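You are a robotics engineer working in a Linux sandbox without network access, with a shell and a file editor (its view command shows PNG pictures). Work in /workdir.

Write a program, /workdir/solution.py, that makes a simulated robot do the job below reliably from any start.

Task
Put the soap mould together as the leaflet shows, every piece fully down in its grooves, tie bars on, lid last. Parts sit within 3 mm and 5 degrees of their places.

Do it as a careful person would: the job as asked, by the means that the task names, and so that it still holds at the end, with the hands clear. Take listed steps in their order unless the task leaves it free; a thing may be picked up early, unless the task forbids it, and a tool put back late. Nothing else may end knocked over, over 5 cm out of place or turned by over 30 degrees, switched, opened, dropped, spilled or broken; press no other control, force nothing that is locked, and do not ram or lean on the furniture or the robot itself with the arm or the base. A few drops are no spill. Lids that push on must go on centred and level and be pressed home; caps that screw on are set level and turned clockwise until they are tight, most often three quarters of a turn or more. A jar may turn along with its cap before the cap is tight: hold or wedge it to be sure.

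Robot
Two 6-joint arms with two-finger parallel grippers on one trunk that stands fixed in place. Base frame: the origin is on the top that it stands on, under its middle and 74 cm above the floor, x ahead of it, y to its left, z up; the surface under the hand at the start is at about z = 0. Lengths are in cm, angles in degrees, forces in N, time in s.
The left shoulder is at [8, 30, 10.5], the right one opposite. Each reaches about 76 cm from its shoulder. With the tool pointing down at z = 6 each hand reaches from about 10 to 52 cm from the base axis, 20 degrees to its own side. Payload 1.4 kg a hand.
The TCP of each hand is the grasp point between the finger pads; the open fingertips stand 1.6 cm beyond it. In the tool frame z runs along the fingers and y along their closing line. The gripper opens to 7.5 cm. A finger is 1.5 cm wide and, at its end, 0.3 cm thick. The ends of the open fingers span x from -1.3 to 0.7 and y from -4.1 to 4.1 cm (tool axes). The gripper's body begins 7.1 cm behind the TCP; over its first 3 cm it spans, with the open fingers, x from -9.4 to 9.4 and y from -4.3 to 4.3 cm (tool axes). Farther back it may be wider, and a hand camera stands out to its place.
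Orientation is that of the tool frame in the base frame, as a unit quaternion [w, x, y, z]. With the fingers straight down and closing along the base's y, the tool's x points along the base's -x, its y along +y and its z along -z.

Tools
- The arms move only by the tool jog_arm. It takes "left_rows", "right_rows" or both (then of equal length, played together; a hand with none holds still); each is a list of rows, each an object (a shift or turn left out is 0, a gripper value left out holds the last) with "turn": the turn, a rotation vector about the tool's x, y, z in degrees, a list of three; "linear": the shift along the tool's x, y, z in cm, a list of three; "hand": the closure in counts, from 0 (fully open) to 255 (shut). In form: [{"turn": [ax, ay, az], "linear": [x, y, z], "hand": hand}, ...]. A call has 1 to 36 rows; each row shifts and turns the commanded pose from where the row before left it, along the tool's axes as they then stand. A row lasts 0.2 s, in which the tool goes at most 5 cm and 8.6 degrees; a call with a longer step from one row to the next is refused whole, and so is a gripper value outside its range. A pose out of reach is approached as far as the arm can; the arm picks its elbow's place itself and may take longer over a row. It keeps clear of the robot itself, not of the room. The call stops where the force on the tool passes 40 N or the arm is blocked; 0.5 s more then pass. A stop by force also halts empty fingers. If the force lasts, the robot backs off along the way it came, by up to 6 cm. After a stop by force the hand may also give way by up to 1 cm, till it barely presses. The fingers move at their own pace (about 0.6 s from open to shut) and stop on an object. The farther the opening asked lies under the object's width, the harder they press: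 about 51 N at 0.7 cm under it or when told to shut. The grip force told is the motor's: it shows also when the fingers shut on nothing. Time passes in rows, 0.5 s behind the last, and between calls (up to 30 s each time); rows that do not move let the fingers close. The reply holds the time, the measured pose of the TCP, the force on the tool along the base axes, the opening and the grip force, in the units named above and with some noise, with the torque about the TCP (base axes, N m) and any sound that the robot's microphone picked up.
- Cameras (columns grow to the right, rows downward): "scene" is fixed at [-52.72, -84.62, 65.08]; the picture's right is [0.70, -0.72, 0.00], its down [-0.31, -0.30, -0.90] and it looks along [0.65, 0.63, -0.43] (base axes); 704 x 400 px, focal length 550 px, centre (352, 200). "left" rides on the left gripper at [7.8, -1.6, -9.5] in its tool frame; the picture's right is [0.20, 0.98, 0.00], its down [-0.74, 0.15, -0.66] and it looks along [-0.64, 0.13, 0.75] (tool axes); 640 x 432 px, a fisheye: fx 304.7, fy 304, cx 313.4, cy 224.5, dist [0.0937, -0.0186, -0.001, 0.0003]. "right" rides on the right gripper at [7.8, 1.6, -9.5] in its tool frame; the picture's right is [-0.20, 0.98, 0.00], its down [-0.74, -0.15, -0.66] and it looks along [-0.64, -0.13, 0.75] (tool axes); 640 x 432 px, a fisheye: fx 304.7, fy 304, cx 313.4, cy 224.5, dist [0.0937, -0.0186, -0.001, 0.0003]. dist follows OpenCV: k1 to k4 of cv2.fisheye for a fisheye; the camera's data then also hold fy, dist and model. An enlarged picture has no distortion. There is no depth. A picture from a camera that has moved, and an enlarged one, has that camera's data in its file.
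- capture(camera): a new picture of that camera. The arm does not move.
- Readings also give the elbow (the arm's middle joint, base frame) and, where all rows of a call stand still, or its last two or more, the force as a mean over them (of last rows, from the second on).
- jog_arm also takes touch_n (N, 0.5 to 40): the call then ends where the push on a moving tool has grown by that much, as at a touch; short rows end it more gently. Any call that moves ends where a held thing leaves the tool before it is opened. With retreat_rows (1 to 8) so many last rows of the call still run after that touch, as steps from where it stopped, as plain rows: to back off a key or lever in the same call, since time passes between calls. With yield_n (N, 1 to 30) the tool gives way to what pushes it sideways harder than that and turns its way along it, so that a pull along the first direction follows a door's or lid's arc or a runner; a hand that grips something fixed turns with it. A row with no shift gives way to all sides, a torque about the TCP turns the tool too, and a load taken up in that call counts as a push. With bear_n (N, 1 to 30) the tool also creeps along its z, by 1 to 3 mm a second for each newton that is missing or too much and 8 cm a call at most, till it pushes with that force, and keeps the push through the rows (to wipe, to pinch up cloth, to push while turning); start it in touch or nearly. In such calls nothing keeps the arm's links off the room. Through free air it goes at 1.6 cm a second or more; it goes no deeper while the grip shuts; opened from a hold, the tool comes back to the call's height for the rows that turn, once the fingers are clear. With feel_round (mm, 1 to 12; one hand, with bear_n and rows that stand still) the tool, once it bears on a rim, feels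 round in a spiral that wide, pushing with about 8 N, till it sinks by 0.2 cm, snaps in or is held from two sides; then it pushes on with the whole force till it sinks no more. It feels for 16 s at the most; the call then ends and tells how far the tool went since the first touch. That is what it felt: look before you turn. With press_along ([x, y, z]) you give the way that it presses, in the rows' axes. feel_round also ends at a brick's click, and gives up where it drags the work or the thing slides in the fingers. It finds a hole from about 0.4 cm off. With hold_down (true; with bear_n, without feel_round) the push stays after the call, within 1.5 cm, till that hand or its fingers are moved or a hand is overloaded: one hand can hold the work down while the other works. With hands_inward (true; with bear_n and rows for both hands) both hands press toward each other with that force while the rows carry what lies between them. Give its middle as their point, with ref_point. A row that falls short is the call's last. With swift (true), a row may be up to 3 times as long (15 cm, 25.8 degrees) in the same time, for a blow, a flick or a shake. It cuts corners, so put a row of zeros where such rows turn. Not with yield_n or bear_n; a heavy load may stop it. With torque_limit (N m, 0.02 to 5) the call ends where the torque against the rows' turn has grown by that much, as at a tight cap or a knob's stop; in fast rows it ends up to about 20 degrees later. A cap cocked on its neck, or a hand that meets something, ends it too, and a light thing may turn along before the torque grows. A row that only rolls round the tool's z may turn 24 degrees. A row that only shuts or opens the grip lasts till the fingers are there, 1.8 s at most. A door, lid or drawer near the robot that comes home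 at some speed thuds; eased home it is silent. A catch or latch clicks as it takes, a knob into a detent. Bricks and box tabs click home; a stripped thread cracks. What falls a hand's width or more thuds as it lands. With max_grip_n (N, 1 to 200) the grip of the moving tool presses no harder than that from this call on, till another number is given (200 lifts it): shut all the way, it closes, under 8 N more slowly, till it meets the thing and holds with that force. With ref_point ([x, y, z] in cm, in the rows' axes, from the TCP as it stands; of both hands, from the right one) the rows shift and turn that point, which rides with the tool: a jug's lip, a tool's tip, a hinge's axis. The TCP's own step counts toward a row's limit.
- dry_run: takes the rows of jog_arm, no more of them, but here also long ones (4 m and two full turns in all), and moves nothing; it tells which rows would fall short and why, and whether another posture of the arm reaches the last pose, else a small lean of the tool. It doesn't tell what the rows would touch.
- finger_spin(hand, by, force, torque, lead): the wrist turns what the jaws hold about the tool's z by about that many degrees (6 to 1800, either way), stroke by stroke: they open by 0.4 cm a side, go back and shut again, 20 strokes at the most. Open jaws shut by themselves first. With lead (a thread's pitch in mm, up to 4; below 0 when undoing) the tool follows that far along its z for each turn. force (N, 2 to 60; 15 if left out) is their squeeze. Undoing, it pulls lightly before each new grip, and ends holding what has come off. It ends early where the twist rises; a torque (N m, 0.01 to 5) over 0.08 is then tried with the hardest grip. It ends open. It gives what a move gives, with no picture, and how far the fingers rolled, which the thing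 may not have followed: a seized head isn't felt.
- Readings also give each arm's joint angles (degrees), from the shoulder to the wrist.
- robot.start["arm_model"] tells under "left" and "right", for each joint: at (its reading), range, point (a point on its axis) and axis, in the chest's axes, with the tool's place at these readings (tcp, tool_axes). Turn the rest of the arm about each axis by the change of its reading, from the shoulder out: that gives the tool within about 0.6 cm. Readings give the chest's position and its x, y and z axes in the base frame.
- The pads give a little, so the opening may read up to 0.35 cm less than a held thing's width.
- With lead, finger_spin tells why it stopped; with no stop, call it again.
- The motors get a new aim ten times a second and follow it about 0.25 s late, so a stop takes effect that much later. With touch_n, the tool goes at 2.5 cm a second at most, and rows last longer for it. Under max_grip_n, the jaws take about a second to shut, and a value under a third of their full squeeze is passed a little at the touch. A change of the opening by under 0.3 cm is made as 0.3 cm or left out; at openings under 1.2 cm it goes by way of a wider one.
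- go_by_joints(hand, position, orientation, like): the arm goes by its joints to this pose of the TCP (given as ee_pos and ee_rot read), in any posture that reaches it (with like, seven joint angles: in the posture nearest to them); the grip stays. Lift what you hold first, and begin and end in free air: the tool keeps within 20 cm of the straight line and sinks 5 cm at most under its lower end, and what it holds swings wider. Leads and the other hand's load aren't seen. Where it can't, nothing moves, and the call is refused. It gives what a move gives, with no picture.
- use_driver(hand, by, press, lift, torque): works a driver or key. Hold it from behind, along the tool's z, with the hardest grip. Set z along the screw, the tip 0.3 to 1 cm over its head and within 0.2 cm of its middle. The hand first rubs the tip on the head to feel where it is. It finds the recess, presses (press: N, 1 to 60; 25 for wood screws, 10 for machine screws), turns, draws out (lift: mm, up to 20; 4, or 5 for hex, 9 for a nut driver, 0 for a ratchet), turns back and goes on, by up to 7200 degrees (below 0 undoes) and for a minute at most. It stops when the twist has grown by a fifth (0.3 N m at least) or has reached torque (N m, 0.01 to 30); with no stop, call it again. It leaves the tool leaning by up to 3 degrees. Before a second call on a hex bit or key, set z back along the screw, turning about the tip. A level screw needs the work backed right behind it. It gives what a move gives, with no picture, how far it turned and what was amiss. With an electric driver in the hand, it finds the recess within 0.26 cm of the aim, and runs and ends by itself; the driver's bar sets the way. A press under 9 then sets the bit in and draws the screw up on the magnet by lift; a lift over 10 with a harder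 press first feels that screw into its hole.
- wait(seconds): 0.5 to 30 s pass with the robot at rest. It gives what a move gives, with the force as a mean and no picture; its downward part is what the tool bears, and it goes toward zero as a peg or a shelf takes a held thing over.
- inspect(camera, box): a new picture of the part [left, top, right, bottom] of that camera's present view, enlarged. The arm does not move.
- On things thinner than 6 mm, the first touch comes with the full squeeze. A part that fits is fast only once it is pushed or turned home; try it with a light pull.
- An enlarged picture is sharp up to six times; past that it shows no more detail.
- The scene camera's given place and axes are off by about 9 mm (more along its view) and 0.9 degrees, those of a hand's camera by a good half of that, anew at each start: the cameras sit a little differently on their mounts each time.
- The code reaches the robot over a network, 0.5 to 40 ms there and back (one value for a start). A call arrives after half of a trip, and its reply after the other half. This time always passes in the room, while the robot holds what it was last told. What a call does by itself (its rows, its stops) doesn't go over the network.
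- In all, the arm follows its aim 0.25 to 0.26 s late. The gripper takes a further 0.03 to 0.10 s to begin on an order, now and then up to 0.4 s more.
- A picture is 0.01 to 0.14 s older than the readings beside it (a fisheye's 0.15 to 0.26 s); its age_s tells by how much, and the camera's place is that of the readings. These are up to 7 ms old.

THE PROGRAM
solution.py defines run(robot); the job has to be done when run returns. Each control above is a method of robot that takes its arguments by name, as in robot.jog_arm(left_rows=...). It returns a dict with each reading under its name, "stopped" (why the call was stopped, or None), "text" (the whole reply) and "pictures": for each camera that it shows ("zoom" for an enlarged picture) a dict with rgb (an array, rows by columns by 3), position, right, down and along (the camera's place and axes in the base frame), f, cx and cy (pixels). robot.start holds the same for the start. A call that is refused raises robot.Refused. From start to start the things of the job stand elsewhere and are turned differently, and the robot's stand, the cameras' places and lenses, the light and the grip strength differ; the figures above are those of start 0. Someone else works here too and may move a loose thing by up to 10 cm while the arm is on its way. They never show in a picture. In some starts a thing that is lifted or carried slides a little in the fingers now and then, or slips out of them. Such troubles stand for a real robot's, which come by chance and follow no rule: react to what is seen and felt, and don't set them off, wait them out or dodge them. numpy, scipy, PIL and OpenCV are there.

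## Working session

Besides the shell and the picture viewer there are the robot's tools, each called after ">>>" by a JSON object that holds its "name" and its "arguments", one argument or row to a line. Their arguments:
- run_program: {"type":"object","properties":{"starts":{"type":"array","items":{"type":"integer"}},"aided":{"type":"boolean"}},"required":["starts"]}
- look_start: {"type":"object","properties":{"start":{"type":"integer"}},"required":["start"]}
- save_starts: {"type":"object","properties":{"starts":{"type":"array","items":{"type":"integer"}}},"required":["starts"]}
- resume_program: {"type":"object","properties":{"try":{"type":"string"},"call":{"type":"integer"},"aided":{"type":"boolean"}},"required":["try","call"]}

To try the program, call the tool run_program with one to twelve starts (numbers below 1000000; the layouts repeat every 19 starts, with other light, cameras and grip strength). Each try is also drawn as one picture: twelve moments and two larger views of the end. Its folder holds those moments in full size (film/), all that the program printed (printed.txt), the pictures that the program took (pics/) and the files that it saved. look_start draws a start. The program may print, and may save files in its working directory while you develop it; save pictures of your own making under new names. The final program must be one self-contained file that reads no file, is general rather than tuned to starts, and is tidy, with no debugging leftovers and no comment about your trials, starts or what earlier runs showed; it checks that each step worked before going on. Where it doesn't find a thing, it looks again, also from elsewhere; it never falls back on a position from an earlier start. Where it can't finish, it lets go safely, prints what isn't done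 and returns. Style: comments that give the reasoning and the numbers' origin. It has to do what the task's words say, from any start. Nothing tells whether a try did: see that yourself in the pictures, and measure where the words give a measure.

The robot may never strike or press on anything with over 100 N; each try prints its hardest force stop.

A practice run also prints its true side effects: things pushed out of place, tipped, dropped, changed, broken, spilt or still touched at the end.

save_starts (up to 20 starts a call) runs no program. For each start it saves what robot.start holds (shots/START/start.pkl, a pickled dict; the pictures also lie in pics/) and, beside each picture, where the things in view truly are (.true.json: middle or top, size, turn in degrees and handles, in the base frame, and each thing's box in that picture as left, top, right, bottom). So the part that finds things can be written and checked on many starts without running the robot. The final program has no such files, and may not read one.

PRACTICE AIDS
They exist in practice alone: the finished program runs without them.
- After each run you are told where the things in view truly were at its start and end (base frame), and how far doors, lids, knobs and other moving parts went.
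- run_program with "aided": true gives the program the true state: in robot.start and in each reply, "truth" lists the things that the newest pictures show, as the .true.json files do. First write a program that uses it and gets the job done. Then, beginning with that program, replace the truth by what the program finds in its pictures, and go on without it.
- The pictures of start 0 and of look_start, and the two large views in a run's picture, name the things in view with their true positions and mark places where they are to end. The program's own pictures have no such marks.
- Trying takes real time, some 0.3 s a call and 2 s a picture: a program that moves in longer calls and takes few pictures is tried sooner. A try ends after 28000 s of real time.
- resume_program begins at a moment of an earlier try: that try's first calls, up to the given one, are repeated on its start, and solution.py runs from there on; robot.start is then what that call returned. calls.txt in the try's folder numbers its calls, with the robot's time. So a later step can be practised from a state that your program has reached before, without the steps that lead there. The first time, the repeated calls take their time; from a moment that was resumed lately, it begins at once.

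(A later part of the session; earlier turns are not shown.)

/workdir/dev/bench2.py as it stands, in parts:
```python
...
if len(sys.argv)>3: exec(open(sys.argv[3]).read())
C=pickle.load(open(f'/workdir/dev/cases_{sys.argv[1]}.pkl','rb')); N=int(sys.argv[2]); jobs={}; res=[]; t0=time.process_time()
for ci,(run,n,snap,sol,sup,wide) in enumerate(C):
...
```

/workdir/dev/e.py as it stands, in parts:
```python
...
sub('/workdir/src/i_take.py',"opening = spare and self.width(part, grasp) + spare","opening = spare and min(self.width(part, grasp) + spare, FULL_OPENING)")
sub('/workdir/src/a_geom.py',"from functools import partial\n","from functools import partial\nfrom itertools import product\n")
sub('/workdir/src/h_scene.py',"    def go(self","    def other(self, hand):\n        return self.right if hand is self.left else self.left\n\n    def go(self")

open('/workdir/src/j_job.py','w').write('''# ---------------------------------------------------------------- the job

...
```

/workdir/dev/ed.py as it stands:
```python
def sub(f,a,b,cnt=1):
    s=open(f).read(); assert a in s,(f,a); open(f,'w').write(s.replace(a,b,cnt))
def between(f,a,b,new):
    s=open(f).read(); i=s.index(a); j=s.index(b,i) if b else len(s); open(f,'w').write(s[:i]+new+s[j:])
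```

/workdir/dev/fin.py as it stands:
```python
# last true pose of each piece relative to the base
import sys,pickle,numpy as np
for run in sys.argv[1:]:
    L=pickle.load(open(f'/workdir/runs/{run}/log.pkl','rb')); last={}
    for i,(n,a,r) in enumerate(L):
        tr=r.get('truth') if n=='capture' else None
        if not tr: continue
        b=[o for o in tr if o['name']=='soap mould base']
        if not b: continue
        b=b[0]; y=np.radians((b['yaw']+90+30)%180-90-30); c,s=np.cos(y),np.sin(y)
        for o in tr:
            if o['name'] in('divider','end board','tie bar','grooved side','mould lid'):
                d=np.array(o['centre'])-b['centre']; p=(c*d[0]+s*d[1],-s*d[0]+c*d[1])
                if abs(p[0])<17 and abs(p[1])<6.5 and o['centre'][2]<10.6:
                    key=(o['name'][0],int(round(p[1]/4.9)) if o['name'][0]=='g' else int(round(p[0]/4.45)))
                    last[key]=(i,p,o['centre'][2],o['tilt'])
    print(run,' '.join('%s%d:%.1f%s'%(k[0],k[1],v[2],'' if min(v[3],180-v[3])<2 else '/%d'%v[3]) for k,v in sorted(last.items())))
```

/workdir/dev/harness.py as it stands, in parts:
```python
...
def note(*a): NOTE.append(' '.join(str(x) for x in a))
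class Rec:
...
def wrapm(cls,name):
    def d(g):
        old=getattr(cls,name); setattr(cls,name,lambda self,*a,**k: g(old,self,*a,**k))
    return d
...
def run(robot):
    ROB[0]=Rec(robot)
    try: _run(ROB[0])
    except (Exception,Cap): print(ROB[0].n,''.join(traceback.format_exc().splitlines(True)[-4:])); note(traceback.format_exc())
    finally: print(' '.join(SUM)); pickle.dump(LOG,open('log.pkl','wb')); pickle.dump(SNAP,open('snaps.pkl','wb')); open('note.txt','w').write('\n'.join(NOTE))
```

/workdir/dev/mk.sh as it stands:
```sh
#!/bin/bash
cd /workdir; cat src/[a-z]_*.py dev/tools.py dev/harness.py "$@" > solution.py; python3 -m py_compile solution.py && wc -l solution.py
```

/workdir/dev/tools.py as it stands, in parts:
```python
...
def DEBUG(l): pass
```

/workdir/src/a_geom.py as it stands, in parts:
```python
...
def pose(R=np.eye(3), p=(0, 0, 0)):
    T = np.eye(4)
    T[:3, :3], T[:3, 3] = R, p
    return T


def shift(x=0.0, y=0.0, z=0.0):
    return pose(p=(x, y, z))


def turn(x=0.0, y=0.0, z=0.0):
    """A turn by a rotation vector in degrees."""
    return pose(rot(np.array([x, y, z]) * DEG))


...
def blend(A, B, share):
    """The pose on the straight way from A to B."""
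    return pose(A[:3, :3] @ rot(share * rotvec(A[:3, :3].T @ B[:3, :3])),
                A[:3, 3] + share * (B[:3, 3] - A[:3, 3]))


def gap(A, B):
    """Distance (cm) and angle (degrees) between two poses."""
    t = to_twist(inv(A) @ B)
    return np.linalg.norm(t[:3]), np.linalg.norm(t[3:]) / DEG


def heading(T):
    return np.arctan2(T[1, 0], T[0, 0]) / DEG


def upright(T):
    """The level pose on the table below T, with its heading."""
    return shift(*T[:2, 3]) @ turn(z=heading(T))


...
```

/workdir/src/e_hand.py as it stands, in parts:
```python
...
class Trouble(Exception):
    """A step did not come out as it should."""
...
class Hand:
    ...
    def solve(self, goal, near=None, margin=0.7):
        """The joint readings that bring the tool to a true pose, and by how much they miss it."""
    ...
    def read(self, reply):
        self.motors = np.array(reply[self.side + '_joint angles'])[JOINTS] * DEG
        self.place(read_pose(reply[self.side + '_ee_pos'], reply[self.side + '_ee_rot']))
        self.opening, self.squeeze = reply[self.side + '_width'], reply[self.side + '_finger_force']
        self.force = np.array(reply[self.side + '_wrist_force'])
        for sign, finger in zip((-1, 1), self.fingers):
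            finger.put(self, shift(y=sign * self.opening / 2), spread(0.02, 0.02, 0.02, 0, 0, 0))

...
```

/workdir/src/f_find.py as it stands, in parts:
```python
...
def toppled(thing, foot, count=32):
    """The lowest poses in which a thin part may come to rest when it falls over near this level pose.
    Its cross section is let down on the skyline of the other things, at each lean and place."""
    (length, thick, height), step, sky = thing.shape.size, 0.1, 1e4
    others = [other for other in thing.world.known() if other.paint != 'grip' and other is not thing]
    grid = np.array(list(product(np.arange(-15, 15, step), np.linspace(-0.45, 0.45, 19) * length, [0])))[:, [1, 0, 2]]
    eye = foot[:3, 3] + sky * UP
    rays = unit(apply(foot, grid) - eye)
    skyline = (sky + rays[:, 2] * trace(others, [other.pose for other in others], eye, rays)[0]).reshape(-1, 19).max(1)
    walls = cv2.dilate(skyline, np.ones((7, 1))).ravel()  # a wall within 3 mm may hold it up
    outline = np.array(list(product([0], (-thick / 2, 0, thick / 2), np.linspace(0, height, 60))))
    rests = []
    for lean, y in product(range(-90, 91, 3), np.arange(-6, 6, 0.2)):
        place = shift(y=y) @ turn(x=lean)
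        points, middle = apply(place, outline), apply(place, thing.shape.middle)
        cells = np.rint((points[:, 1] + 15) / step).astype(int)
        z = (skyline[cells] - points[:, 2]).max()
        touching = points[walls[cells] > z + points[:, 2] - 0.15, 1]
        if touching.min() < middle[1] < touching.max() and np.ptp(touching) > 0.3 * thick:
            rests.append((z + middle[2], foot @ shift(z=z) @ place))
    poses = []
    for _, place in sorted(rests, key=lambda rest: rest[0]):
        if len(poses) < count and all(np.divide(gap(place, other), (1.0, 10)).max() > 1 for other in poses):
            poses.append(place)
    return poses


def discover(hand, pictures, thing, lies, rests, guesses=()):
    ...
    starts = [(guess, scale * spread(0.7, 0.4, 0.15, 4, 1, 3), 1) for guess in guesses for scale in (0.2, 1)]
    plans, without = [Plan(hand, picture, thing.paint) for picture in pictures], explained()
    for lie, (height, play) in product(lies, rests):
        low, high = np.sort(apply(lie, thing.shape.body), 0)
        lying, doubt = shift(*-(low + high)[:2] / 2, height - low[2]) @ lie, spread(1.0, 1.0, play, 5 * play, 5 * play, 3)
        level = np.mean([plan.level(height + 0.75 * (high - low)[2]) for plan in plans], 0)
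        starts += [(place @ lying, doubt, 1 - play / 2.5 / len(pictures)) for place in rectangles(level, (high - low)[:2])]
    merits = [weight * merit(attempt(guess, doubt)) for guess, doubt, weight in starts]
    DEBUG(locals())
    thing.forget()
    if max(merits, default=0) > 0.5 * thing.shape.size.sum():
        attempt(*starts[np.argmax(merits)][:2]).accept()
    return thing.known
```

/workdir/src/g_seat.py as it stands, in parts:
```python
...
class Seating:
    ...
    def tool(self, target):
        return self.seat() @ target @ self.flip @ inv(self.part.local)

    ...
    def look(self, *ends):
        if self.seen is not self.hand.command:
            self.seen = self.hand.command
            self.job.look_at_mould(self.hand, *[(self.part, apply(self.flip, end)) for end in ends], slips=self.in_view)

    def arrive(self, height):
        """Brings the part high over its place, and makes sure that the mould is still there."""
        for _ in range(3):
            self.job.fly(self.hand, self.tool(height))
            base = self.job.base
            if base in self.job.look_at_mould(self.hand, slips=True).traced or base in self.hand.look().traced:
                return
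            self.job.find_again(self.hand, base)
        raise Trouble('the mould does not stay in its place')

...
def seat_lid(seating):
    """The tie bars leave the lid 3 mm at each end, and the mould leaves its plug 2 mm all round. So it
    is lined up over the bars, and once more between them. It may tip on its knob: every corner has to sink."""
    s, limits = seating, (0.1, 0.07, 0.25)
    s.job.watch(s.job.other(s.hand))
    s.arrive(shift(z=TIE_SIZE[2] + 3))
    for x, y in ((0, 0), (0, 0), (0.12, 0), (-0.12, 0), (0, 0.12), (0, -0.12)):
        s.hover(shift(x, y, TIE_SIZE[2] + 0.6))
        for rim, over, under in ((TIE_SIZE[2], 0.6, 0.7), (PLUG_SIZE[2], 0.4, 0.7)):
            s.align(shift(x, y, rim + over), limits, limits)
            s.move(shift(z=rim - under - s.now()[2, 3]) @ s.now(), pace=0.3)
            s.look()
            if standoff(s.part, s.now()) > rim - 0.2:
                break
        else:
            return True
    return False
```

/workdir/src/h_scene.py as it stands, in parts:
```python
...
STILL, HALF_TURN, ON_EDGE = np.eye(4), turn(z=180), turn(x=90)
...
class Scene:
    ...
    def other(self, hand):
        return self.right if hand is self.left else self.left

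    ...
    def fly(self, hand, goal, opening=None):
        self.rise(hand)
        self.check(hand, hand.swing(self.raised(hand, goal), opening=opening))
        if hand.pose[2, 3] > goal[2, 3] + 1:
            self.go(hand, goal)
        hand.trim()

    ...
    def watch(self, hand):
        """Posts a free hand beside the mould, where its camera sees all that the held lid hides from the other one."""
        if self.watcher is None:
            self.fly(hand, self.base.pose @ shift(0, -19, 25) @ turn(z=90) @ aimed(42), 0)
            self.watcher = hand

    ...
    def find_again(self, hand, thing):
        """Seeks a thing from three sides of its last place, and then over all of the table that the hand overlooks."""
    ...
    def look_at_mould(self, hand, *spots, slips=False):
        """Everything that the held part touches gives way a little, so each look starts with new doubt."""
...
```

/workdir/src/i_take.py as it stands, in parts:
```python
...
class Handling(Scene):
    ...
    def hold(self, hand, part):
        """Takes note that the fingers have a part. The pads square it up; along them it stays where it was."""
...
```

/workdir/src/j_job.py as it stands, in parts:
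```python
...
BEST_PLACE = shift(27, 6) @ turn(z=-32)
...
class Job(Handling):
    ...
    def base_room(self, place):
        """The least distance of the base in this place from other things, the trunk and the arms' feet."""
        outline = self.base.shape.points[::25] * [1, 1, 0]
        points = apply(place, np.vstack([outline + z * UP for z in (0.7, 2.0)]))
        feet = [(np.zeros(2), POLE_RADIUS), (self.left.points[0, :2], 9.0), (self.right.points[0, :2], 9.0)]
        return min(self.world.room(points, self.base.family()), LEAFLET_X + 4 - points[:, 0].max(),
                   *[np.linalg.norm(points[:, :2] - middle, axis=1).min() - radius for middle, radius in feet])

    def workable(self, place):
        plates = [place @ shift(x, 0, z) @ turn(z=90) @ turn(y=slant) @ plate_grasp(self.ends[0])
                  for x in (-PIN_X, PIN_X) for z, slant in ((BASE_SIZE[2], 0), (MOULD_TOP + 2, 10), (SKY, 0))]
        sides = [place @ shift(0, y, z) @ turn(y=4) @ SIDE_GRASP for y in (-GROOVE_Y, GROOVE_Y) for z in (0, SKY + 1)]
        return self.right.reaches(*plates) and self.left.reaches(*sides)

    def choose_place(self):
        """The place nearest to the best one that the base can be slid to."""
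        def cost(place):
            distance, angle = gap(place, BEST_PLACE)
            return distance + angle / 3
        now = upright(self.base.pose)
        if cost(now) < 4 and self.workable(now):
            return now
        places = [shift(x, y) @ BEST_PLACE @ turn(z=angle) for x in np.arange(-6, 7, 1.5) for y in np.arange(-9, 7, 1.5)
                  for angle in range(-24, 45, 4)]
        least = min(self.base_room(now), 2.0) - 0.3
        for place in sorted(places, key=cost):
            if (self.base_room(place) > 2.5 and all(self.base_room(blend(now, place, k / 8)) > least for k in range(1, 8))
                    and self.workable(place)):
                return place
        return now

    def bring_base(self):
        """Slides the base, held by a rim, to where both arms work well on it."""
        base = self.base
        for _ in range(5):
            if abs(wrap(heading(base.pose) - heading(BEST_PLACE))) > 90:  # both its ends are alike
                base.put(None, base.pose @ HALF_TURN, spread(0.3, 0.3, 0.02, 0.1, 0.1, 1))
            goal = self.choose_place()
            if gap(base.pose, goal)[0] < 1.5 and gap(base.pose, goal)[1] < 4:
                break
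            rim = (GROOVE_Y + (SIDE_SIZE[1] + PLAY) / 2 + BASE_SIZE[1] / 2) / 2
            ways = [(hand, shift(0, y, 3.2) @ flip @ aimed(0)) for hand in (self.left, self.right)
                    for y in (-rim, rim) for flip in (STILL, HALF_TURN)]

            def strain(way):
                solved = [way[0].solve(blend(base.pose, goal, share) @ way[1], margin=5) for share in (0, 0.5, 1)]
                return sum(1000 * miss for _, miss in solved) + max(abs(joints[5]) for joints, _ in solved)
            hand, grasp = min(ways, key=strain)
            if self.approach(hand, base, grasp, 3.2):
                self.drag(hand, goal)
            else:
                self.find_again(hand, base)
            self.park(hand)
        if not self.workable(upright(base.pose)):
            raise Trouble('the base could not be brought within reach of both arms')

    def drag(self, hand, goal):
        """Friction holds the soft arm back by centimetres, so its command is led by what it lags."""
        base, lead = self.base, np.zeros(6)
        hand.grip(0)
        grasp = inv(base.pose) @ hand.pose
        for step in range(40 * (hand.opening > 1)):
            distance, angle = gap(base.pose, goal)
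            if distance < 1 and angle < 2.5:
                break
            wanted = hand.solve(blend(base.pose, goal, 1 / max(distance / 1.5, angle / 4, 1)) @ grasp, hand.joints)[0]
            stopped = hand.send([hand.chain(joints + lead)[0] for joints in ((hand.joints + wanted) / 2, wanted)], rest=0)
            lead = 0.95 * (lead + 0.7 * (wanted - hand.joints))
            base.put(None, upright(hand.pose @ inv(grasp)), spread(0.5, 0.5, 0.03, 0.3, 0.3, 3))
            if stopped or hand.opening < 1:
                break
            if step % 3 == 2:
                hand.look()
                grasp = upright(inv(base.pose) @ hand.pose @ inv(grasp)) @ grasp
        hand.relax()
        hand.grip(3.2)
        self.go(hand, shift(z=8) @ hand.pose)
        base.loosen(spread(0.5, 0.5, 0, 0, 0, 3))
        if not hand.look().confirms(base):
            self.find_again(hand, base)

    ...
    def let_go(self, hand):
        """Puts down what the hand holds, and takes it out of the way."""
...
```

```bash
cd /workdir/src && cat > /tmp/e2.py <<'E'
import sys; sys.path.insert(0,'/workdir/dev')
from ed import *
between('j_job.py','    def choose_place(self):','    def bring_base(self):','''    def choose_way(self):
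        """The stops on the way to the place nearest to the best one that the base can be slid to:
        straight or with a bend, and if possible 2 cm from everything, as the soft arm strays by about one."""
        def cost(place):
            distance, angle = gap(place, BEST_PLACE)
            return distance + angle / 3

        def free(way, least):
            return all(self.base_room(blend(start, end, k / 8)) > least for start, end in zip([now, *way], way) for k in range(1, 9))
        now = upright(self.base.pose)
        if cost(now) < 4 and self.workable(now):
            return [now]
        places = [shift(x, y) @ BEST_PLACE @ turn(z=angle) for x in np.arange(-6, 7, 1.5) for y in np.arange(-9, 7, 1.5)
                  for angle in range(-24, 45, 4)]
        for spare, place in product((2.0, 1.0, 0.3), sorted(places, key=cost)):
            if self.base_room(place) > spare + 0.5 and self.workable(place):
                bends = [[shift(x, y) @ blend(now, place, 0.5)] for x, y in product((0, -3, 3), (0, -2, 2)) if x or y]
                for bend in [[], *bends]:
                    if free([*bend, place], min(self.base_room(now), spare) - 0.3):
                        return [*bend, place]
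        return [now]

''')
sub('j_job.py','''            goal = self.choose_place()
            if gap(base.pose, goal)[0] < 1.5 and gap(base.pose, goal)[1] < 4:
                break
''','''            way = self.choose_way()
            if near(base.pose, way[-1], 1.5, 4):
                break
''')
sub('j_job.py','''            ways = [(hand, shift(0, y, 3.2)''','''            holds = [(hand, shift(0, y, 3.2)''')
sub('j_job.py','''                    for y in (-rim, rim) for flip in (STILL, HALF_TURN)]

            def strain(way):
                solved = [way[0].solve(blend(base.pose, goal, share) @ way[1], margin=5) for share in (0, 0.5, 1)]
''','''                     for y in (-rim, rim) for flip in (STILL, HALF_TURN)]

            def strain(hold):
                solved = [hold[0].solve(stop @ hold[1], margin=5) for stop in (base.pose, blend(base.pose, way[-1], 0.5), *way)]
''')
sub('j_job.py','min(ways, key=strain)','min(holds, key=strain)')
sub('j_job.py','self.drag(hand, goal)','self.drag(hand, way)')
sub('j_job.py','def drag(self, hand, goal):','def drag(self, hand, way):')
sub('j_job.py','''            distance, angle = gap(base.pose, goal)
            if distance < 1 and angle < 2.5:
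                break
            wanted = hand.solve(blend(base.pose, goal, 1''','''            if near(base.pose, way[-1], 1, 2.5):
                break
            if way[1:] and near(base.pose, way[0], 2, 5):
                way = way[1:]
            distance, angle = gap(base.pose, way[0])
            wanted = hand.solve(blend(base.pose, way[0], 1''')
sub('a_geom.py','def heading(T):','''def near(A, B, distance, angle):
    return all(np.less(gap(A, B), (distance, angle)))


def heading(T):''')
E
python3 /tmp/e2.py; grep -n "\bnear\b" *.py | grep -v '"""\|#' | head -40
```

```text
a_geom.py:88:def near(A, B, distance, angle):
b_shapes.py:95:        near = np.flatnonzero(np.maximum(t.min(0).max(1), 0) <= t.max(0).min(1))
b_shapes.py:96:        if len(near):
b_shapes.py:97:            rate = np.tensordot(self.normals.swapaxes(0, 1), rays[near], (2, 1))
b_shapes.py:102:            k, n = first.argmin(0), np.arange(len(near))
b_shapes.py:103:            reach[near], piece[near], face[near] = first[k, n], k, enter[:, k, n].argmax(0)
e_hand.py:136:    def solve(self, goal, near=None, margin=0.7):
e_hand.py:139:        if near is None:
e_hand.py:142:            near = np.r_[bearing, self.home[1:5], np.clip(wrap(bearing / DEG - heading(goal) + 180), -110, 110) * DEG]
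e_hand.py:145:            error = zeros + sag * self.loads(near)
e_hand.py:146:            joints, miss = self.inverse(inv(seat) @ goal @ inv(slack), near + error, limits + error)
e_hand.py:147:            near = joints - error
e_hand.py:148:        return near, miss
f_find.py:68:        near = np.linalg.norm(PLAN - PLAN[row, column], axis=2) < rim + 1
f_find.py:69:        scores[(np.abs(wrap(angles - angles[k], 180)) < 20)[:, None, None] & near] = -1
g_seat.py:19:        self.far, self.middle, self.near = np.outer([half, 0, -half], [1, 0, 0])
g_seat.py:59:            off = apply(now, [self.far, self.near]) - apply(target, [self.far, self.near])
g_seat.py:115:        if s.at(s.near)[2] < rim - 0.5:
g_seat.py:137:        above = s.slanted(s.near, x + 0.25, rim + 0.5, 10, far_y, y)
g_seat.py:143:        if s.sinks(s.near, rim, shift(z=-1.5)):
g_seat.py:144:            s.move(s.slanted(s.near, 0.1, rim - 2.2, 0), pace=0.4)
j_job.py:55:            if near(base.pose, way[-1], 1.5, 4):
j_job.py:79:            if near(base.pose, way[-1], 1, 2.5):
j_job.py:81:            if way[1:] and near(base.pose, way[0], 2, 5):
j_job.py:104:        near, far = sorted((apply(side.pose, (x * np.sign(side.local[0, 0]), 0, SIDE_SIZE[2])) for side in self.sides),
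j_job.py:106:        return shift(*(near + far)[:2] / 2, z) @ turn(z=np.arctan2(*(far - near)[1::-1]) / DEG)
```

```bash
cd /workdir/src && sed -i 's/^def near(A, B/def within(A, B/' a_geom.py && sed -i 's/near(base.pose/within(base.pose/' j_job.py && python3 - <<'E'
import sys; sys.path.insert(0,'/workdir/dev')
from ed import *
sub('f_find.py','all(np.divide(gap(place, other), (1.0, 10)).max() > 1 for other in poses)','not any(within(place, other, 1.0, 10) for other in poses)')
sub('f_find.py','    DEBUG(locals())\n','')
E
grep -n DEBUG ../dev/*.py | head; cat ../dev/harness.py
```

```text
../dev/tm.py:12:if os.environ.get('V'): lib.DEBUG=dbg
../dev/tools.py:27:def DEBUG(l): pass

# ======== dev harness
import pickle,time,traceback
LOG=[]; SAVE=[True]; NOTE=[]; ROB=[None]
def note(*a): NOTE.append(' '.join(str(x) for x in a))
class Rec:
    def __init__(s,robot): s.r=robot; s.start=robot.start; s.Refused=robot.Refused; LOG.append(('start',{},robot.start)); s.truth=robot.start.get('truth'); s.n=0
    def __getattr__(s,n):
        def f(**k):
            if s.n>=CAP[0]: raise Cap()
            r=getattr(s.r,n)(**k); s.n+=1
            if 'truth' in r and n=='capture': s.truth=r['truth']
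            if r.get('stopped'): print('STOPPED',s.n,r['stopped']); note('STOPPED',s.n,r['text'])
            LOG.append((n,k,{a:b for a,b in r.items() if a!='pictures'}|({'pictures':{c:{a:b for a,b in p.items() if a!='rgb'} for c,p in r['pictures'].items()}} if 'pictures' in r else {}))); return r
        return f
def wrapm(cls,name):
    def d(g):
        old=getattr(cls,name); setattr(cls,name,lambda self,*a,**k: g(old,self,*a,**k))
    return d
@wrapm(Hand,'look')
def _(old,self,*a,**k):
    before=self.camera.pose; fit=old(self,*a,**k); n=self.robot.n
    drop=[t.name for t in self.world.known() if t not in fit.traced and t.paint!='grip']
    note('     look',n,self.side,'%.2f %d'%fit.support(),'inn',tw(inv(before)@self.camera.pose),'chi %.1f'%np.linalg.norm(fit.step),drop or '')
    if SAVE[0]:
        ims=[overlay(fit,0,1.48)[:639]]+[cv2.resize(overlay(fit,i,1),(639,639)) for i in range(1,len(fit.edges))]
        cv2.imwrite('o%03d.jpg'%n,np.hstack(ims),[1,80])
    return fit
def show(s,tag):
    T=s.now(); h=s.hand
    note(' ',h.robot.n,tag,'far',s.at(s.far)-s.far,'near',s.at(s.near)-s.near,'roll %.1f'%np.degrees(T[2,1]),'F',h.force,'tilt',np.array([np.degrees(t.local[2,1]) for t in s.job.sides]).round(1))
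@wrapm(Seating,'look')
def _(old,s,*a,**k):
    if s.seen is s.hand.command: return
    p=s.at(s.far)[1],s.at(s.near)[1]; old(s,*a,**k); show(s,'look (%.2f %.2f)'%p); NOTE[-1]+=' '+truth_note(s.job,s.part)
@wrapm(Seating,'move')
def _(old,s,*a,**k): old(s,*a,**k); show(s,'move')
PECK=[]
@wrapm(Seating,'sinks')
def _(old,s,*a,**k):
    b=s.now(); r=old(s,*a,**k); PECK.append('+' if r else '-'); note('  trial',r,'depth %.2f'%(a[1]-s.at(a[0])[2])); return r
@wrapm(Hand,'hop')
def _(old,h,j,moved=JOINT_SETS[-1]):
    b=h.joints.copy(); r=old(h,j,moved); note('       hop',h.robot.n,moved,((j-b)/DEG).round(2),'miss',((h.joints-j)/DEG).round(2)); return r
@wrapm(Job,'look_in_hand')
def _(old,s,hand,*a,**k):
    b=hand.held.local; r=old(s,hand,*a,**k); d=tw(inv(b)@hand.held.local).round(3)
    if np.abs(d).max()>0: note('     inhand',d,'w',hand.opening)
    if np.abs(d[:3]).max()>.35 or np.abs(d[3:]).max()>3: print('SLID',hand.robot.n,hand.held.name,d)
    return r
SNAP={}; JOB=[None]
@wrapm(Job,'__init__')
def _(old,s,*a,**k): old(s,*a,**k); JOB[0]=s
@wrapm(Hand,'capture')
def _(old,h,*a,**k):
    p=old(h,*a,**k); SNAP[h.robot.n]=snapshot(JOB[0]); return p
def truth_note(job,part):
    tr=ROB[0].truth
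    if not tr: return ''
    for o in tr:
        if o['name']=='soap mould base': TB[0]=o
    nm={'side':'grooved side','lid':'mould lid'}.get(part.name,part.name); c=apply(part.pose,(part.shape.bounds[0]+part.shape.bounds[1])/2)
    os_=[o for o in tr if o['name']==nm]
    if not os_ or not TB[0]: return ''
    o=min(os_,key=lambda o:np.linalg.norm(o['centre']-c)); B=truth_pose(TB[0])
    if abs(wrap(heading(B)-heading(job.base.pose)))>90: B=B@turn(z=180)
    return 'ERR %s tilt %s/%.0f'%(apply(inv(job.base.pose),c)-apply(inv(B),o['centre']),o['tilt'],np.degrees(np.arccos(min(1,part.pose[2,2]))))
TB=[None]
@wrapm(Hand,'grip')
def _(old,h,*a,**k): old(h,*a,**k); note('  grip',h.robot.n,a,h.opening,h.squeeze)
@wrapm(Job,'approach')
def _(old,s,hand,thing,grasp,*a,**k):
    r=old(s,hand,thing,grasp,*a,**k); note('  approach',hand.robot.n,thing.name,r,tw(inv(thing.pose@grasp)@hand.pose),'grasp',grasp[:3,3],round(heading(grasp))); return r
@wrapm(Job,'find_again')
def _(old,s,hand,thing,*a,**k):
    n=hand.robot.n; t=time.process_time(); note('FIND',n,thing.name); b=thing.pose if thing.known else np.eye(4); r=old(s,hand,thing,*a,**k)
    note('  found',tw(inv(b)@thing.pose),'cpu %.0f'%(time.process_time()-t),truth_err(s,hand,thing,n))
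    if thing in s.thin+[s.base,s.rack,s.stand] or hand.robot.n-n>13 or gap(b,thing.pose)[0]>1.5: print('FIND',n,hand.robot.n,thing.name,thing.parent is not None,'lean %.0f'%lean_of(thing),truth_err(s,hand,thing,n))
    return r
def truth_err(job,hand,part,n):
    nm={'side':'grooved side','lid':'mould lid'}.get(part.name,part.name); tr=[o for _,_,r in LOG[n:] for o in r.get('truth',[]) if o['name']==nm]
    anchor=job.rack if hand is job.right else job.stand
    A=[o for o in ROB[0].start.get('truth',[]) if ('dividers b' if anchor is job.rack else 'sides b') in o['name']]
    if not tr or not A or not anchor.known: return ''
    A=truth_pose(dict(A[0],name='x')); A=min((A@turn(z=a) for a in (0,90,180,270)),key=lambda A:gap(A,anchor.pose)[1])
    c=apply(A@inv(anchor.pose)@part.pose,part.shape.bounds.mean(0)); o=min(tr,key=lambda o:np.linalg.norm(o['centre']-c))
    return 'err %s tilt %.0f/%d'%(c-o['centre'],np.degrees(np.arccos(min(1,part.pose[2,2]))),o['tilt'])
for _n in('nudge','put_back','erect','pass_over'):
    def _w(old,s,hand,*a,_n=_n,**k): print(_n.upper(),hand.robot.n); note('FIND',hand.robot.n,_n); return old(s,hand,*a,**k)
    wrapm(Job,_n)(_w)
@wrapm(Job,'best_grasp')
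def _(old,s,hand,part,grasps,*a,**k):
    r=old(s,hand,part,grasps,*a,**k); i=[j for j,g in enumerate(grasps) if g is r]; note('  best',hand.robot.n,part.name,i,'of',len(grasps),'lean %.0f'%lean_of(part))
    return r
@wrapm(Job,'sits')
def _(old,s,hand,part,place):
    r=old(s,hand,part,place); note('  sits',hand.robot.n,r,tw(inv(place)@part.local),truth_note(s,part)); return r
_disc=discover
def discover(hand,picture,thing,*a,**k):
    r=_disc(hand,picture,thing,*a,**k); note('  discover',hand.robot.n,thing.name,r,*((thing.pose[:3,3],round(heading(thing.pose)),thing.pose[2,:3]) if r else ())); return r
_steps=Job.steps; SUM=[]
def steps(job): return list(steps2(job))
def steps2(job):
    for name,step in _steps(job):
        def f(name=name,step=step):
            note('=====',name,ROB[0].n); PECK.clear(); n=ROB[0].n
            try: return step()
            except Trouble: note(traceback.format_exc()); raise
            finally:
                if PECK: SUM.append('%s%s'%(name[0],''.join(PECK)+str(ROB[0].n-n)))
                if name=='placing the base': SUM.append('B(%.0f,%.0f,%.0f)'%(*job.base.pose[:2,3],heading(job.base.pose)))
                note('  placed',[(t.name[0],*tw(inv(t.rest)@t.local).round(2).tolist()) for t in job.base.family()[1:]][-1:])
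        yield name,f
Job.steps=steps
_run=run
CAP=[1500]
class Cap(BaseException): pass
def run(robot):
    ROB[0]=Rec(robot)
    try: _run(ROB[0])
    except (Exception,Cap): print(ROB[0].n,''.join(traceback.format_exc().splitlines(True)[-4:])); note(traceback.format_exc())
    finally: print(' '.join(SUM)); pickle.dump(LOG,open('log.pkl','wb')); pickle.dump(SNAP,open('snaps.pkl','wb')); open('note.txt','w').write('\n'.join(NOTE))
```

```bash
cd /workdir/src && python3 - <<'E'
s=open('a_geom.py').read()
doc='''"""Puts the soap mould together with two arms: base, sides, end boards, dividers, tie bars, lid.

The arms are soft and their readings are degrees off, while the grooves leave half a millimetre a
side. So the hand cameras guide every step: the edges of the parts' models are fitted to each
picture, which tells where the parts are, how they sit in the fingers, and how the arms err.
Each part is lined up just over its place, lowered lightly, let go and looked at again.

Lengths are in cm and forces in N; angles are in degrees wherever they are written as numbers.
"""
'''
if not s.startswith('"""'): open('a_geom.py','w').write(doc+s)
open('z_run.py','w').write('''def run(robot):
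    job = Job(robot)
    steps = job.steps()
    for k, (name, step) in enumerate(steps):
        try:
            step()
        except Exception as trouble:  # whatever the cause, the hands have to let go safely
            print(f'Stopped: {trouble}. Not done:', ', '.join(name for name, _ in steps[k:]))
            break
    else:
        print('The soap mould is put together.')
        return
    for hand in (job.left, job.right):
        try:
            job.let_go(hand)
        except Exception as trouble:
            print(f'The {hand.side} hand could not be cleared: {trouble}.')
''')
E
sed -i 's/except Trouble: note(traceback.format_exc()); raise/except Exception: note(traceback.format_exc()); raise/' ../dev/harness.py
cat > ../dev/x12.py <<'E'

# ---- experiment: the belief of base and boards is falsified, as if they had been moved
NFIT=[0]; RNG=np.random.default_rng(5)
def falsify(t,size):
    a=RNG.uniform(0,6.28); d=size*np.array([np.cos(a),np.sin(a),0]); y=RNG.uniform(-12,12)
    t.rest=pose(p=d)@t.rest@turn(z=y); print('FALSIFY',ROB[0].n,t.name,d.round(1),round(y))
@wrapm(Job,'fit')
def _(old,s,hand,*a,**k):
    if not NFIT[0]: RNG.bit_generator.state=np.random.default_rng(int(abs(s.base.pose[0,3])*1000)).bit_generator.state
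    NFIT[0]+=1; n=NFIT[0]
    if n in(1,3,6,10,12): falsify(s.base,RNG.uniform(2,6))
    if n==2: falsify(s.stand,RNG.uniform(2,5))
    if n in(4,7): falsify(s.rack,RNG.uniform(2,5))
    return old(s,hand,*a,**k)
E
cd .. && bash dev/mk.sh dev/x12.py
```

```text
2297 solution.py
```

>>> {"name": "run_program", "arguments": {
  "starts": [129,126,117],
  "aided": true
}}

```text
start 129: the program ran to its end; ended at 972 s after 664 calls; force stops 0; side effects: none; picture: runs/038_start129/film.png
truly, at the start (base frame, cm): soap mould base middle [31.4, 11.6, 1.3], turned -82.0 degrees; grooved side middle [35.6, 58.8, 6.0], turned 2.0 degrees; grooved side middle [35.8, 53.3, 6.0], turned -178.0 degrees; mould lid middle [36.1, 43.0, 3.4], turned 2.0 degrees; end board middle [50.5, -17.3, 4.4], turned 1.0 degrees; end board middle [45.9, -17.3, 4.4], turned 1.0 degrees; divider middle [41.3, -17.4, 4.2], turned 1.0 degrees; divider middle [36.7, -17.5, 4.2], turned 1.0 degrees; divider middle [32.1, -17.5, 4.2], turned 1.0 degrees; divider middle [27.5, -17.6, 4.2], turned 1.0 degrees; divider middle [22.9, -17.7, 4.2], turned 1.0 degrees; tie bar middle [20.5, -31.3, 2.2], turned 37.0 degrees; tie bar middle [52.9, -30.0, 2.2], turned 41.0 degrees; soap mould dividers board middle [36.6, -22.5, 1.5], turned -89.0 degrees; soap mould sides board middle [35.9, 48.8, 1.5], turned -88.0 degrees; leaflet middle [64.5, 12.0, 13.3], turned -90.0 degrees
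truly, at the end (base frame, cm): soap mould base middle [29.0, 7.9, 1.3], turned -31.0 degrees; grooved side middle [31.5, 12.2, 5.8], turned -31.0 degrees; grooved side middle [26.4, 3.6, 5.8], turned 149.0 degrees; mould lid middle [29.2, 7.9, 10.2], turned -31.0 degrees; end board middle [40.6, 1.0, 5.6], turned -31.0 degrees; end board middle [17.4, 14.8, 5.6], turned -31.0 degrees; divider middle [36.5, 3.4, 5.4], turned -31.0 degrees; tie bar middle [42.1, 0.1, 9.4], turned 149.0 degrees; tie bar middle [15.8, 15.7, 9.4], turned 149.0 degrees; soap mould sides board middle [35.9, 48.8, 1.5], turned -88.0 degrees; soap mould dividers board middle [36.6, -22.5, 1.5], turned -89.0 degrees
FALSIFY 44 base [-0.1 -2.4  0. ] -9
FIND 59 67 base False lean 0 
FALSIFY 91 stand [2.1 4.4 0. ] 2
FIND 94 100 stand False lean 0 
FALSIFY 140 base [-0.6  2.3  0. ] 8
FIND 157 166 base False lean 0 
SLID 169 end board [ 0.12 -0.08 -0.57 -0.24 -3.53 -1.37]
FALSIFY 193 rack [ 3.8 -1.7  0. ] -10
FIND 197 203 rack False lean -0 
FALSIFY 316 base [ 1.5 -2.7  0. ] -7
FIND 334 343 base False lean 0 
FALSIFY 374 rack [-2.  -3.6  0. ] 3
FIND 380 386 rack False lean 0 
FALSIFY 527 base [4.5 2.1 0. ] 10
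FIND 552 558 base False lean 0 
FALSIFY 611 base [-2.3 -0.5  0. ] -5
FIND 636 644 base False lean 0 
The soap mould is put together.
B(29,8,-31) s+47 s+48 e++53 e++62 d++61 d++58 d++62 d++52 d++36 t+47 t+39

start 126: the program ran to its end; ended at 1325 s after 959 calls; force stops 0; side effects: none; picture: runs/038_start126/film.png
truly, at the start (base frame, cm): soap mould base middle [29.4, 7.3, 1.3], turned -27.0 degrees; grooved side middle [35.3, 53.9, 6.0], turned 5.0 degrees; grooved side middle [35.8, 48.5, 6.0], turned -175.0 degrees; mould lid middle [36.8, 38.2, 3.4], turned 5.0 degrees; end board middle [49.8, -20.3, 4.4], turned -5.0 degrees; end board middle [45.2, -19.9, 4.4], turned -5.0 degrees; divider middle [40.6, -19.5, 4.2], turned -5.0 degrees; divider middle [36.0, -19.1, 4.2], turned -5.0 degrees; divider middle [31.5, -18.7, 4.2], turned -5.0 degrees; divider middle [26.9, -18.3, 4.2], turned -5.0 degrees; divider middle [22.3, -18.0, 4.2], turned -5.0 degrees; tie bar middle [20.3, -31.4, 2.2], turned -176.0 degrees; tie bar middle [51.0, -31.9, 2.2], turned -75.0 degrees; soap mould dividers board middle [35.4, -24.1, 1.5], turned -95.0 degrees; soap mould sides board middle [36.2, 44.0, 1.5], turned -85.0 degrees; leaflet middle [64.5, 7.0, 13.3], turned -90.0 degrees
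truly, at the end (base frame, cm): soap mould base middle [27.8, 7.4, 1.3], turned -35.0 degrees; grooved side middle [30.7, 11.4, 5.8], turned -35.0 degrees; grooved side middle [25.0, 3.3, 5.8], turned 145.0 degrees; mould lid middle [27.9, 7.2, 10.2], turned -35.0 degrees; tie bar middle [15.3, 16.2, 9.4], turned -35.0 degrees; tie bar middle [40.3, -1.6, 9.4], turned -35.0 degrees; soap mould sides board middle [36.2, 44.0, 1.5], turned -85.0 degrees; soap mould dividers board middle [35.4, -24.1, 1.5], turned -95.0 degrees
FALSIFY 33 base [-5.6  0.5  0. ] -6
FIND 48 56 base False lean 0 
FALSIFY 76 stand [0.9 2.4 0. ] 5
FIND 80 86 stand False lean -0 
FALSIFY 126 base [ 3.3 -3.6  0. ] 1
Trying again: the end board would not go in
FIND 263 270 base False lean -0 
FALSIFY 292 rack [ 4.  -2.8  0. ] 9
FIND 296 302 rack False lean -0 
FALSIFY 383 base [3.9 1.2 0. ] -10
FIND 402 410 base False lean -0 
FALSIFY 432 rack [-1.7 -1.2  0. ] 2
FIND 438 444 rack False lean 0 
FALSIFY 548 base [2.  0.9 0. ] 2
FIND 570 577 base False lean -0 
FALSIFY 630 base [-1.1 -4.3  0. ] 7
Trying again: the lid would not go in
FIND 782 795 base False lean -0 
SLID 851 lid [-0.39 -0.55 -0.41  2.56 -0.28  2.92]
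SLID 868 lid [ 0.59 -0.08 -0.08 -0.26  0.85 -1.18]
SLID 894 lid [-0.89  0.68  0.41  1.39  2.92 -0.67]
SLID 900 lid [ 0.09 -0.38 -0.15 -1.16  0.93 -0.36]
SLID 904 lid [ 0.46 -0.29 -0.17  0.01 -0.13  0.01]
SLID 911 lid [-1.36  0.93  0.52  1.8   3.1  -0.13]
Trying again: the lid would not go in
SLID 931 lid [ 1.01 -0.7  -0.33  0.15 -0.02 -0.24]
The soap mould is put together.
B(28,6,-31) s+43 s+48 e--+----++166 e++45 d++46 d++49 d++45 d++35 d++33 t+49 t+35

start 117: the program ran to its end; ended at 852 s after 583 calls; force stops 0; side effects: none; picture: runs/038_start117/film.png
truly, at the start (base frame, cm): soap mould base middle [25.8, 6.7, 1.3], turned -31.0 degrees; grooved side middle [39.3, 54.1, 6.0], turned 8.0 degrees; grooved side middle [40.1, 48.6, 6.0], turned -172.0 degrees; mould lid middle [40.3, 37.6, 3.4], turned -1.0 degrees; end board middle [50.0, -20.7, 4.4], turned 1.0 degrees; end board middle [45.4, -20.8, 4.4], turned 1.0 degrees; divider middle [40.8, -20.9, 4.2], turned 1.0 degrees; divider middle [36.2, -21.0, 4.2], turned 1.0 degrees; divider middle [31.6, -21.1, 4.2], turned 1.0 degrees; divider middle [27.0, -21.2, 4.2], turned 1.0 degrees; divider middle [22.4, -21.3, 4.2], turned 1.0 degrees; tie bar middle [26.2, -38.3, 2.0], turned 41.0 degrees; tie bar middle [42.1, -35.5, 2.2], turned -120.0 degrees; soap mould dividers board middle [36.1, -26.0, 1.5], turned -89.0 degrees; soap mould sides board middle [40.7, 44.2, 1.5], turned -82.0 degrees; leaflet middle [64.5, 7.0, 13.3], turned -90.0 degrees
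truly, at the end (base frame, cm): soap mould base middle [25.8, 6.7, 1.3], turned -31.0 degrees; grooved side middle [28.3, 10.9, 5.8], turned -31.0 degrees; grooved side middle [23.2, 2.5, 5.8], turned 149.0 degrees; mould lid middle [25.6, 6.7, 10.2], turned -31.0 degrees; end board middle [37.4, -0.2, 5.6], turned -32.0 degrees; divider middle [33.3, 2.1, 5.4], turned -32.0 degrees; divider middle [29.6, 4.4, 5.4], turned -32.0 degrees; tie bar middle [12.7, 14.5, 9.4], turned 149.0 degrees; tie bar middle [38.9, -1.1, 9.4], turned -31.0 degrees; soap mould dividers board middle [36.1, -26.0, 1.5], turned -89.0 degrees; soap mould sides board middle [40.7, 44.2, 1.5], turned -82.0 degrees
FALSIFY 10 base [-3.4  3.6  0. ] 1
SLID 26 side [-0.03  0.   -0.41  0.01  0.25  0.18]
FIND 27 35 base False lean 0 
FALSIFY 62 stand [-4.4  0.1  0. ] 9
FIND 65 71 stand False lean -0 
FALSIFY 105 base [ 2.4 -4.9  0. ] -11
FIND 121 130 base False lean 0 
FALSIFY 148 rack [ 3.8 -1.3  0. ] 1
FIND 152 158 rack False lean -0 
SLID 220 divider [ 0.23  0.02 -0.25 -0.31 -4.31  0.33]
FALSIFY 243 base [-3.9  1.   0. ] -10
FIND 263 271 base False lean -0 
FALSIFY 299 rack [-3.9  0.4  0. ] 8
FIND 305 311 rack False lean 0 
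FALSIFY 440 base [1.5 2.4 0. ] -8
FIND 463 469 base False lean -0 
FALSIFY 529 base [-2.2  2.5  0. ] 6
FIND 555 563 base False lean 1 
The soap mould is put together.
B(25,6,-32) s+52 s+41 e++43 e++43 d++52 d++56 d++65 d++33 d++40 t+48 t+43
```

```bash
cd /workdir/dev; OMP_NUM_THREADS=1 python3 fin.py 038_start{129,126,117}; grep -n "look 1[45][0-9] \|look 6[4-7][0-9] " ../runs/038_start126/note.txt | cut -c1-150; cat notes.py
```

```text
038_start129 d-2:5.4 d-1:5.4 d0:5.4 d1:5.4 d2:5.4 e-3:5.6 e3:5.6 g-1:5.8 g1:5.8 m0:10.2 t-3:9.4 t3:9.4
038_start126 d-2:5.4 d-1:5.4 d0:5.4 d1:5.4 d2:5.4 e-3:5.6 e3:5.6 g-1:5.8 g1:5.8 m0:10.2 t-3:9.4 t3:9.4
038_start117 d-2:5.4 d-1:5.4 d0:5.4 d1:5.4 d2:5.4 e-3:5.6 e3:5.6 g-1:5.8 g1:5.8 m0:10.2 t-3:9.4 t3:9.4
124:     look 140 right 0.79 625 inn [-0.14 -0.02 -0.62  0.39 -0.1  -0.28] chi 11.7 ['base']
125:     look 141 right 0.75 733 inn [ 0.15  0.03 -0.01  0.03 -0.14  0.11] chi 6.6 
128:     look 145 right 0.74 800 inn [ 0.02 -0.08  0.19  0.28 -0.24 -0.21] chi 5.5 ['base']
133:     look 150 right 0.73 813 inn [-0.    0.06  0.09  0.01  0.03 -0.04] chi 3.2 ['base']
140:     look 156 right 0.74 812 inn [ 0.01  0.06  0.03  0.03  0.17 -0.13] chi 2.8 ['base']
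631:     look 641 left 0.97 233 inn [ 0.06  0.05  0.07  0.16 -0.24 -0.12] chi 2.7 ['base']
632:     look 643 left 0.98 223 inn [-0.04  0.    0.01  0.05 -0.07  0.01] chi 1.9 ['base']
635:     look 647 left 0.92 289 inn [ 0.1   0.01  0.14  0.07 -0.1  -0.05] chi 2.9 ['base', 'side', 'side']
636:     look 653 right 0.87 471 inn [-0.05  0.03 -0.05 -0.04 -0.15 -0.03] chi 2.9 ['base', 'side', 'side', 'end board', 'divider', 'divider', 'divide
637:     look 654 left 0.73 193 inn [-0.09  0.08  0.1   0.09  0.19  0.08] chi 4.0 ['side', 'tie bar']
638:     look 655 left 0.74 199 inn [ 0.02 -0.01  0.01 -0.01 -0.03 -0.04] chi 1.1 ['side', 'tie bar']
642:     look 661 right 0.88 464 inn [ 0.01  0.01  0.01  0.02 -0.06 -0.03] chi 2.5 ['base', 'side', 'side', 'end board', 'divider', 'divider', 'divide
643:     look 662 left 0.96 191 inn [-0.05 -0.02  0.09  0.11  0.09  0.01] chi 3.2 ['base', 'tie bar']
646:     look 666 right 0.82 493 inn [ 0.    0.01 -0.    0.01  0.01  0.01] chi 1.4 ['base', 'side', 'side', 'divider', 'divider', 'divider', 'tie bar'
647:     look 667 left 0.97 187 inn [-0.09  0.04  0.    0.16 -0.04  0.12] chi 2.1 ['base', 'tie bar']
650:     look 671 right 0.83 496 inn [ 0.01  0.01 -0.    0.02 -0.    0.01] chi 1.5 ['base', 'side', 'side', 'divider', 'divider', 'divider', 'tie bar'
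651:     look 672 left 0.77 262 inn [-0.02 -0.03 -0.    0.06 -0.18 -0.  ] chi 4.8 ['tie bar']
656:     look 678 right 0.87 477 inn [ 0.    0.   -0.   -0.01  0.01  0.01] chi 1.8 ['base', 'side', 'side', 'divider', 'divider', 'divider', 'divider'
657:     look 679 left 0.96 182 inn [-0.05  0.01  0.06  0.16  0.03  0.  ] chi 3.4 ['base', 'tie bar']
import sys,re,pickle,numpy as np
run=sys.argv[1]; lo,hi=int(sys.argv[2]),int(sys.argv[3]); pat=sys.argv[4] if len(sys.argv)>4 else r'look \(|move|trial|====|grip|inhand|approach|FIND|STOP'
L=pickle.load(open(f'/workdir/runs/{run}/log.pkl','rb')); base={}; b=None
for i,(n,a,r) in enumerate(L):
    for o in r.get('truth',[]) if n=='capture' else []:
        if o['name']=='soap mould base': b=(*o['centre'][:2],o['yaw'])
    base[i]=b
n=0
for line in open(f'/workdir/runs/{run}/note.txt'):
    m=re.match(r'\s*(?:look|grip|approach|FIND|=====[a-z ]*|discover)?\s*(\d+) ',line.rstrip()+' ')
    if m and 'trial' not in line: n=int(m.group(1))
    if lo<=n<=hi and re.search(pat,line):
        s=re.sub(r'\s+',' ',line.strip()).replace('[ ','[').replace(' ]',']').replace('0.','.') if False else re.sub(r'(?<![\d])0\.','.',re.sub(r'\s+',' ',line.strip()).replace('[ ','[').replace(' ]',']'))
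        print(s+(' B%s'%(base[n],) if 'look (' in line and base.get(n) else ''))
```

```bash
cd /workdir/runs && python3 - <<'E'
import re,glob,collections
C=collections.Counter()
for f in sorted(glob.glob('03[67]_start*/note.txt')):
    L=open(f).read().split('\n'); step=''; state=0
    for i,l in enumerate(L):
        if l.startswith('====='): step=l[6:14]; state=0
        if l.strip().startswith('grip') and '(0,)' in l and 'base' not in step and 'placing' not in step: state=1; looks=[]
        elif state==1 and l.strip().startswith('look'): looks.append(l)
        elif state==1 and l.strip().startswith('hop'):
            state=0; 
            if len(looks)<2: continue
            first=looks[1]; C[step.split()[0],'base' in first,"'side'" in first]+=1
            if 'base' in first or "'side'" in first: print(f[:12],step,[re.sub(r'inn.*chi','',x).strip() for x in looks[1:]])
print(C)
E
```

```text
037_start118 lid 533 ["look 556 right 0.86 744  4.1 ['base']", 'look 557 left 0.97 195  2.9', 'look 558 left 0.96 195  1.7']
Counter({('divider', False, False): 80, ('side', False, False): 34, ('tie', False, False): 33, ('end', False, False): 32, ('lid', False, False): 15, ('lid', True, False): 1})
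```

```bash
cd /workdir/src && python3 - <<'E'
import sys; sys.path.insert(0,'/workdir/dev')
from ed import *
between('g_seat.py','''        for _ in range(3):
            self.job.fly(self.hand, self.tool(height))''','''        raise Trouble('the mould does not stay''','''        job, hand = self.job, self.hand
        for sought in (False, True, True):
            job.fly(hand, self.tool(height))
            if self.part is job.lid:
                job.watch(job.other(hand))
            if job.base in job.look_at_mould(hand, slips=True).traced or sought and job.base in hand.look().traced:
                return
            job.find_again(hand, job.base)
''')
sub('g_seat.py','    s.job.watch(s.job.other(s.hand))\n','')
E
cd .. && bash dev/mk.sh dev/x12.py
```

```text
2298 solution.py
```

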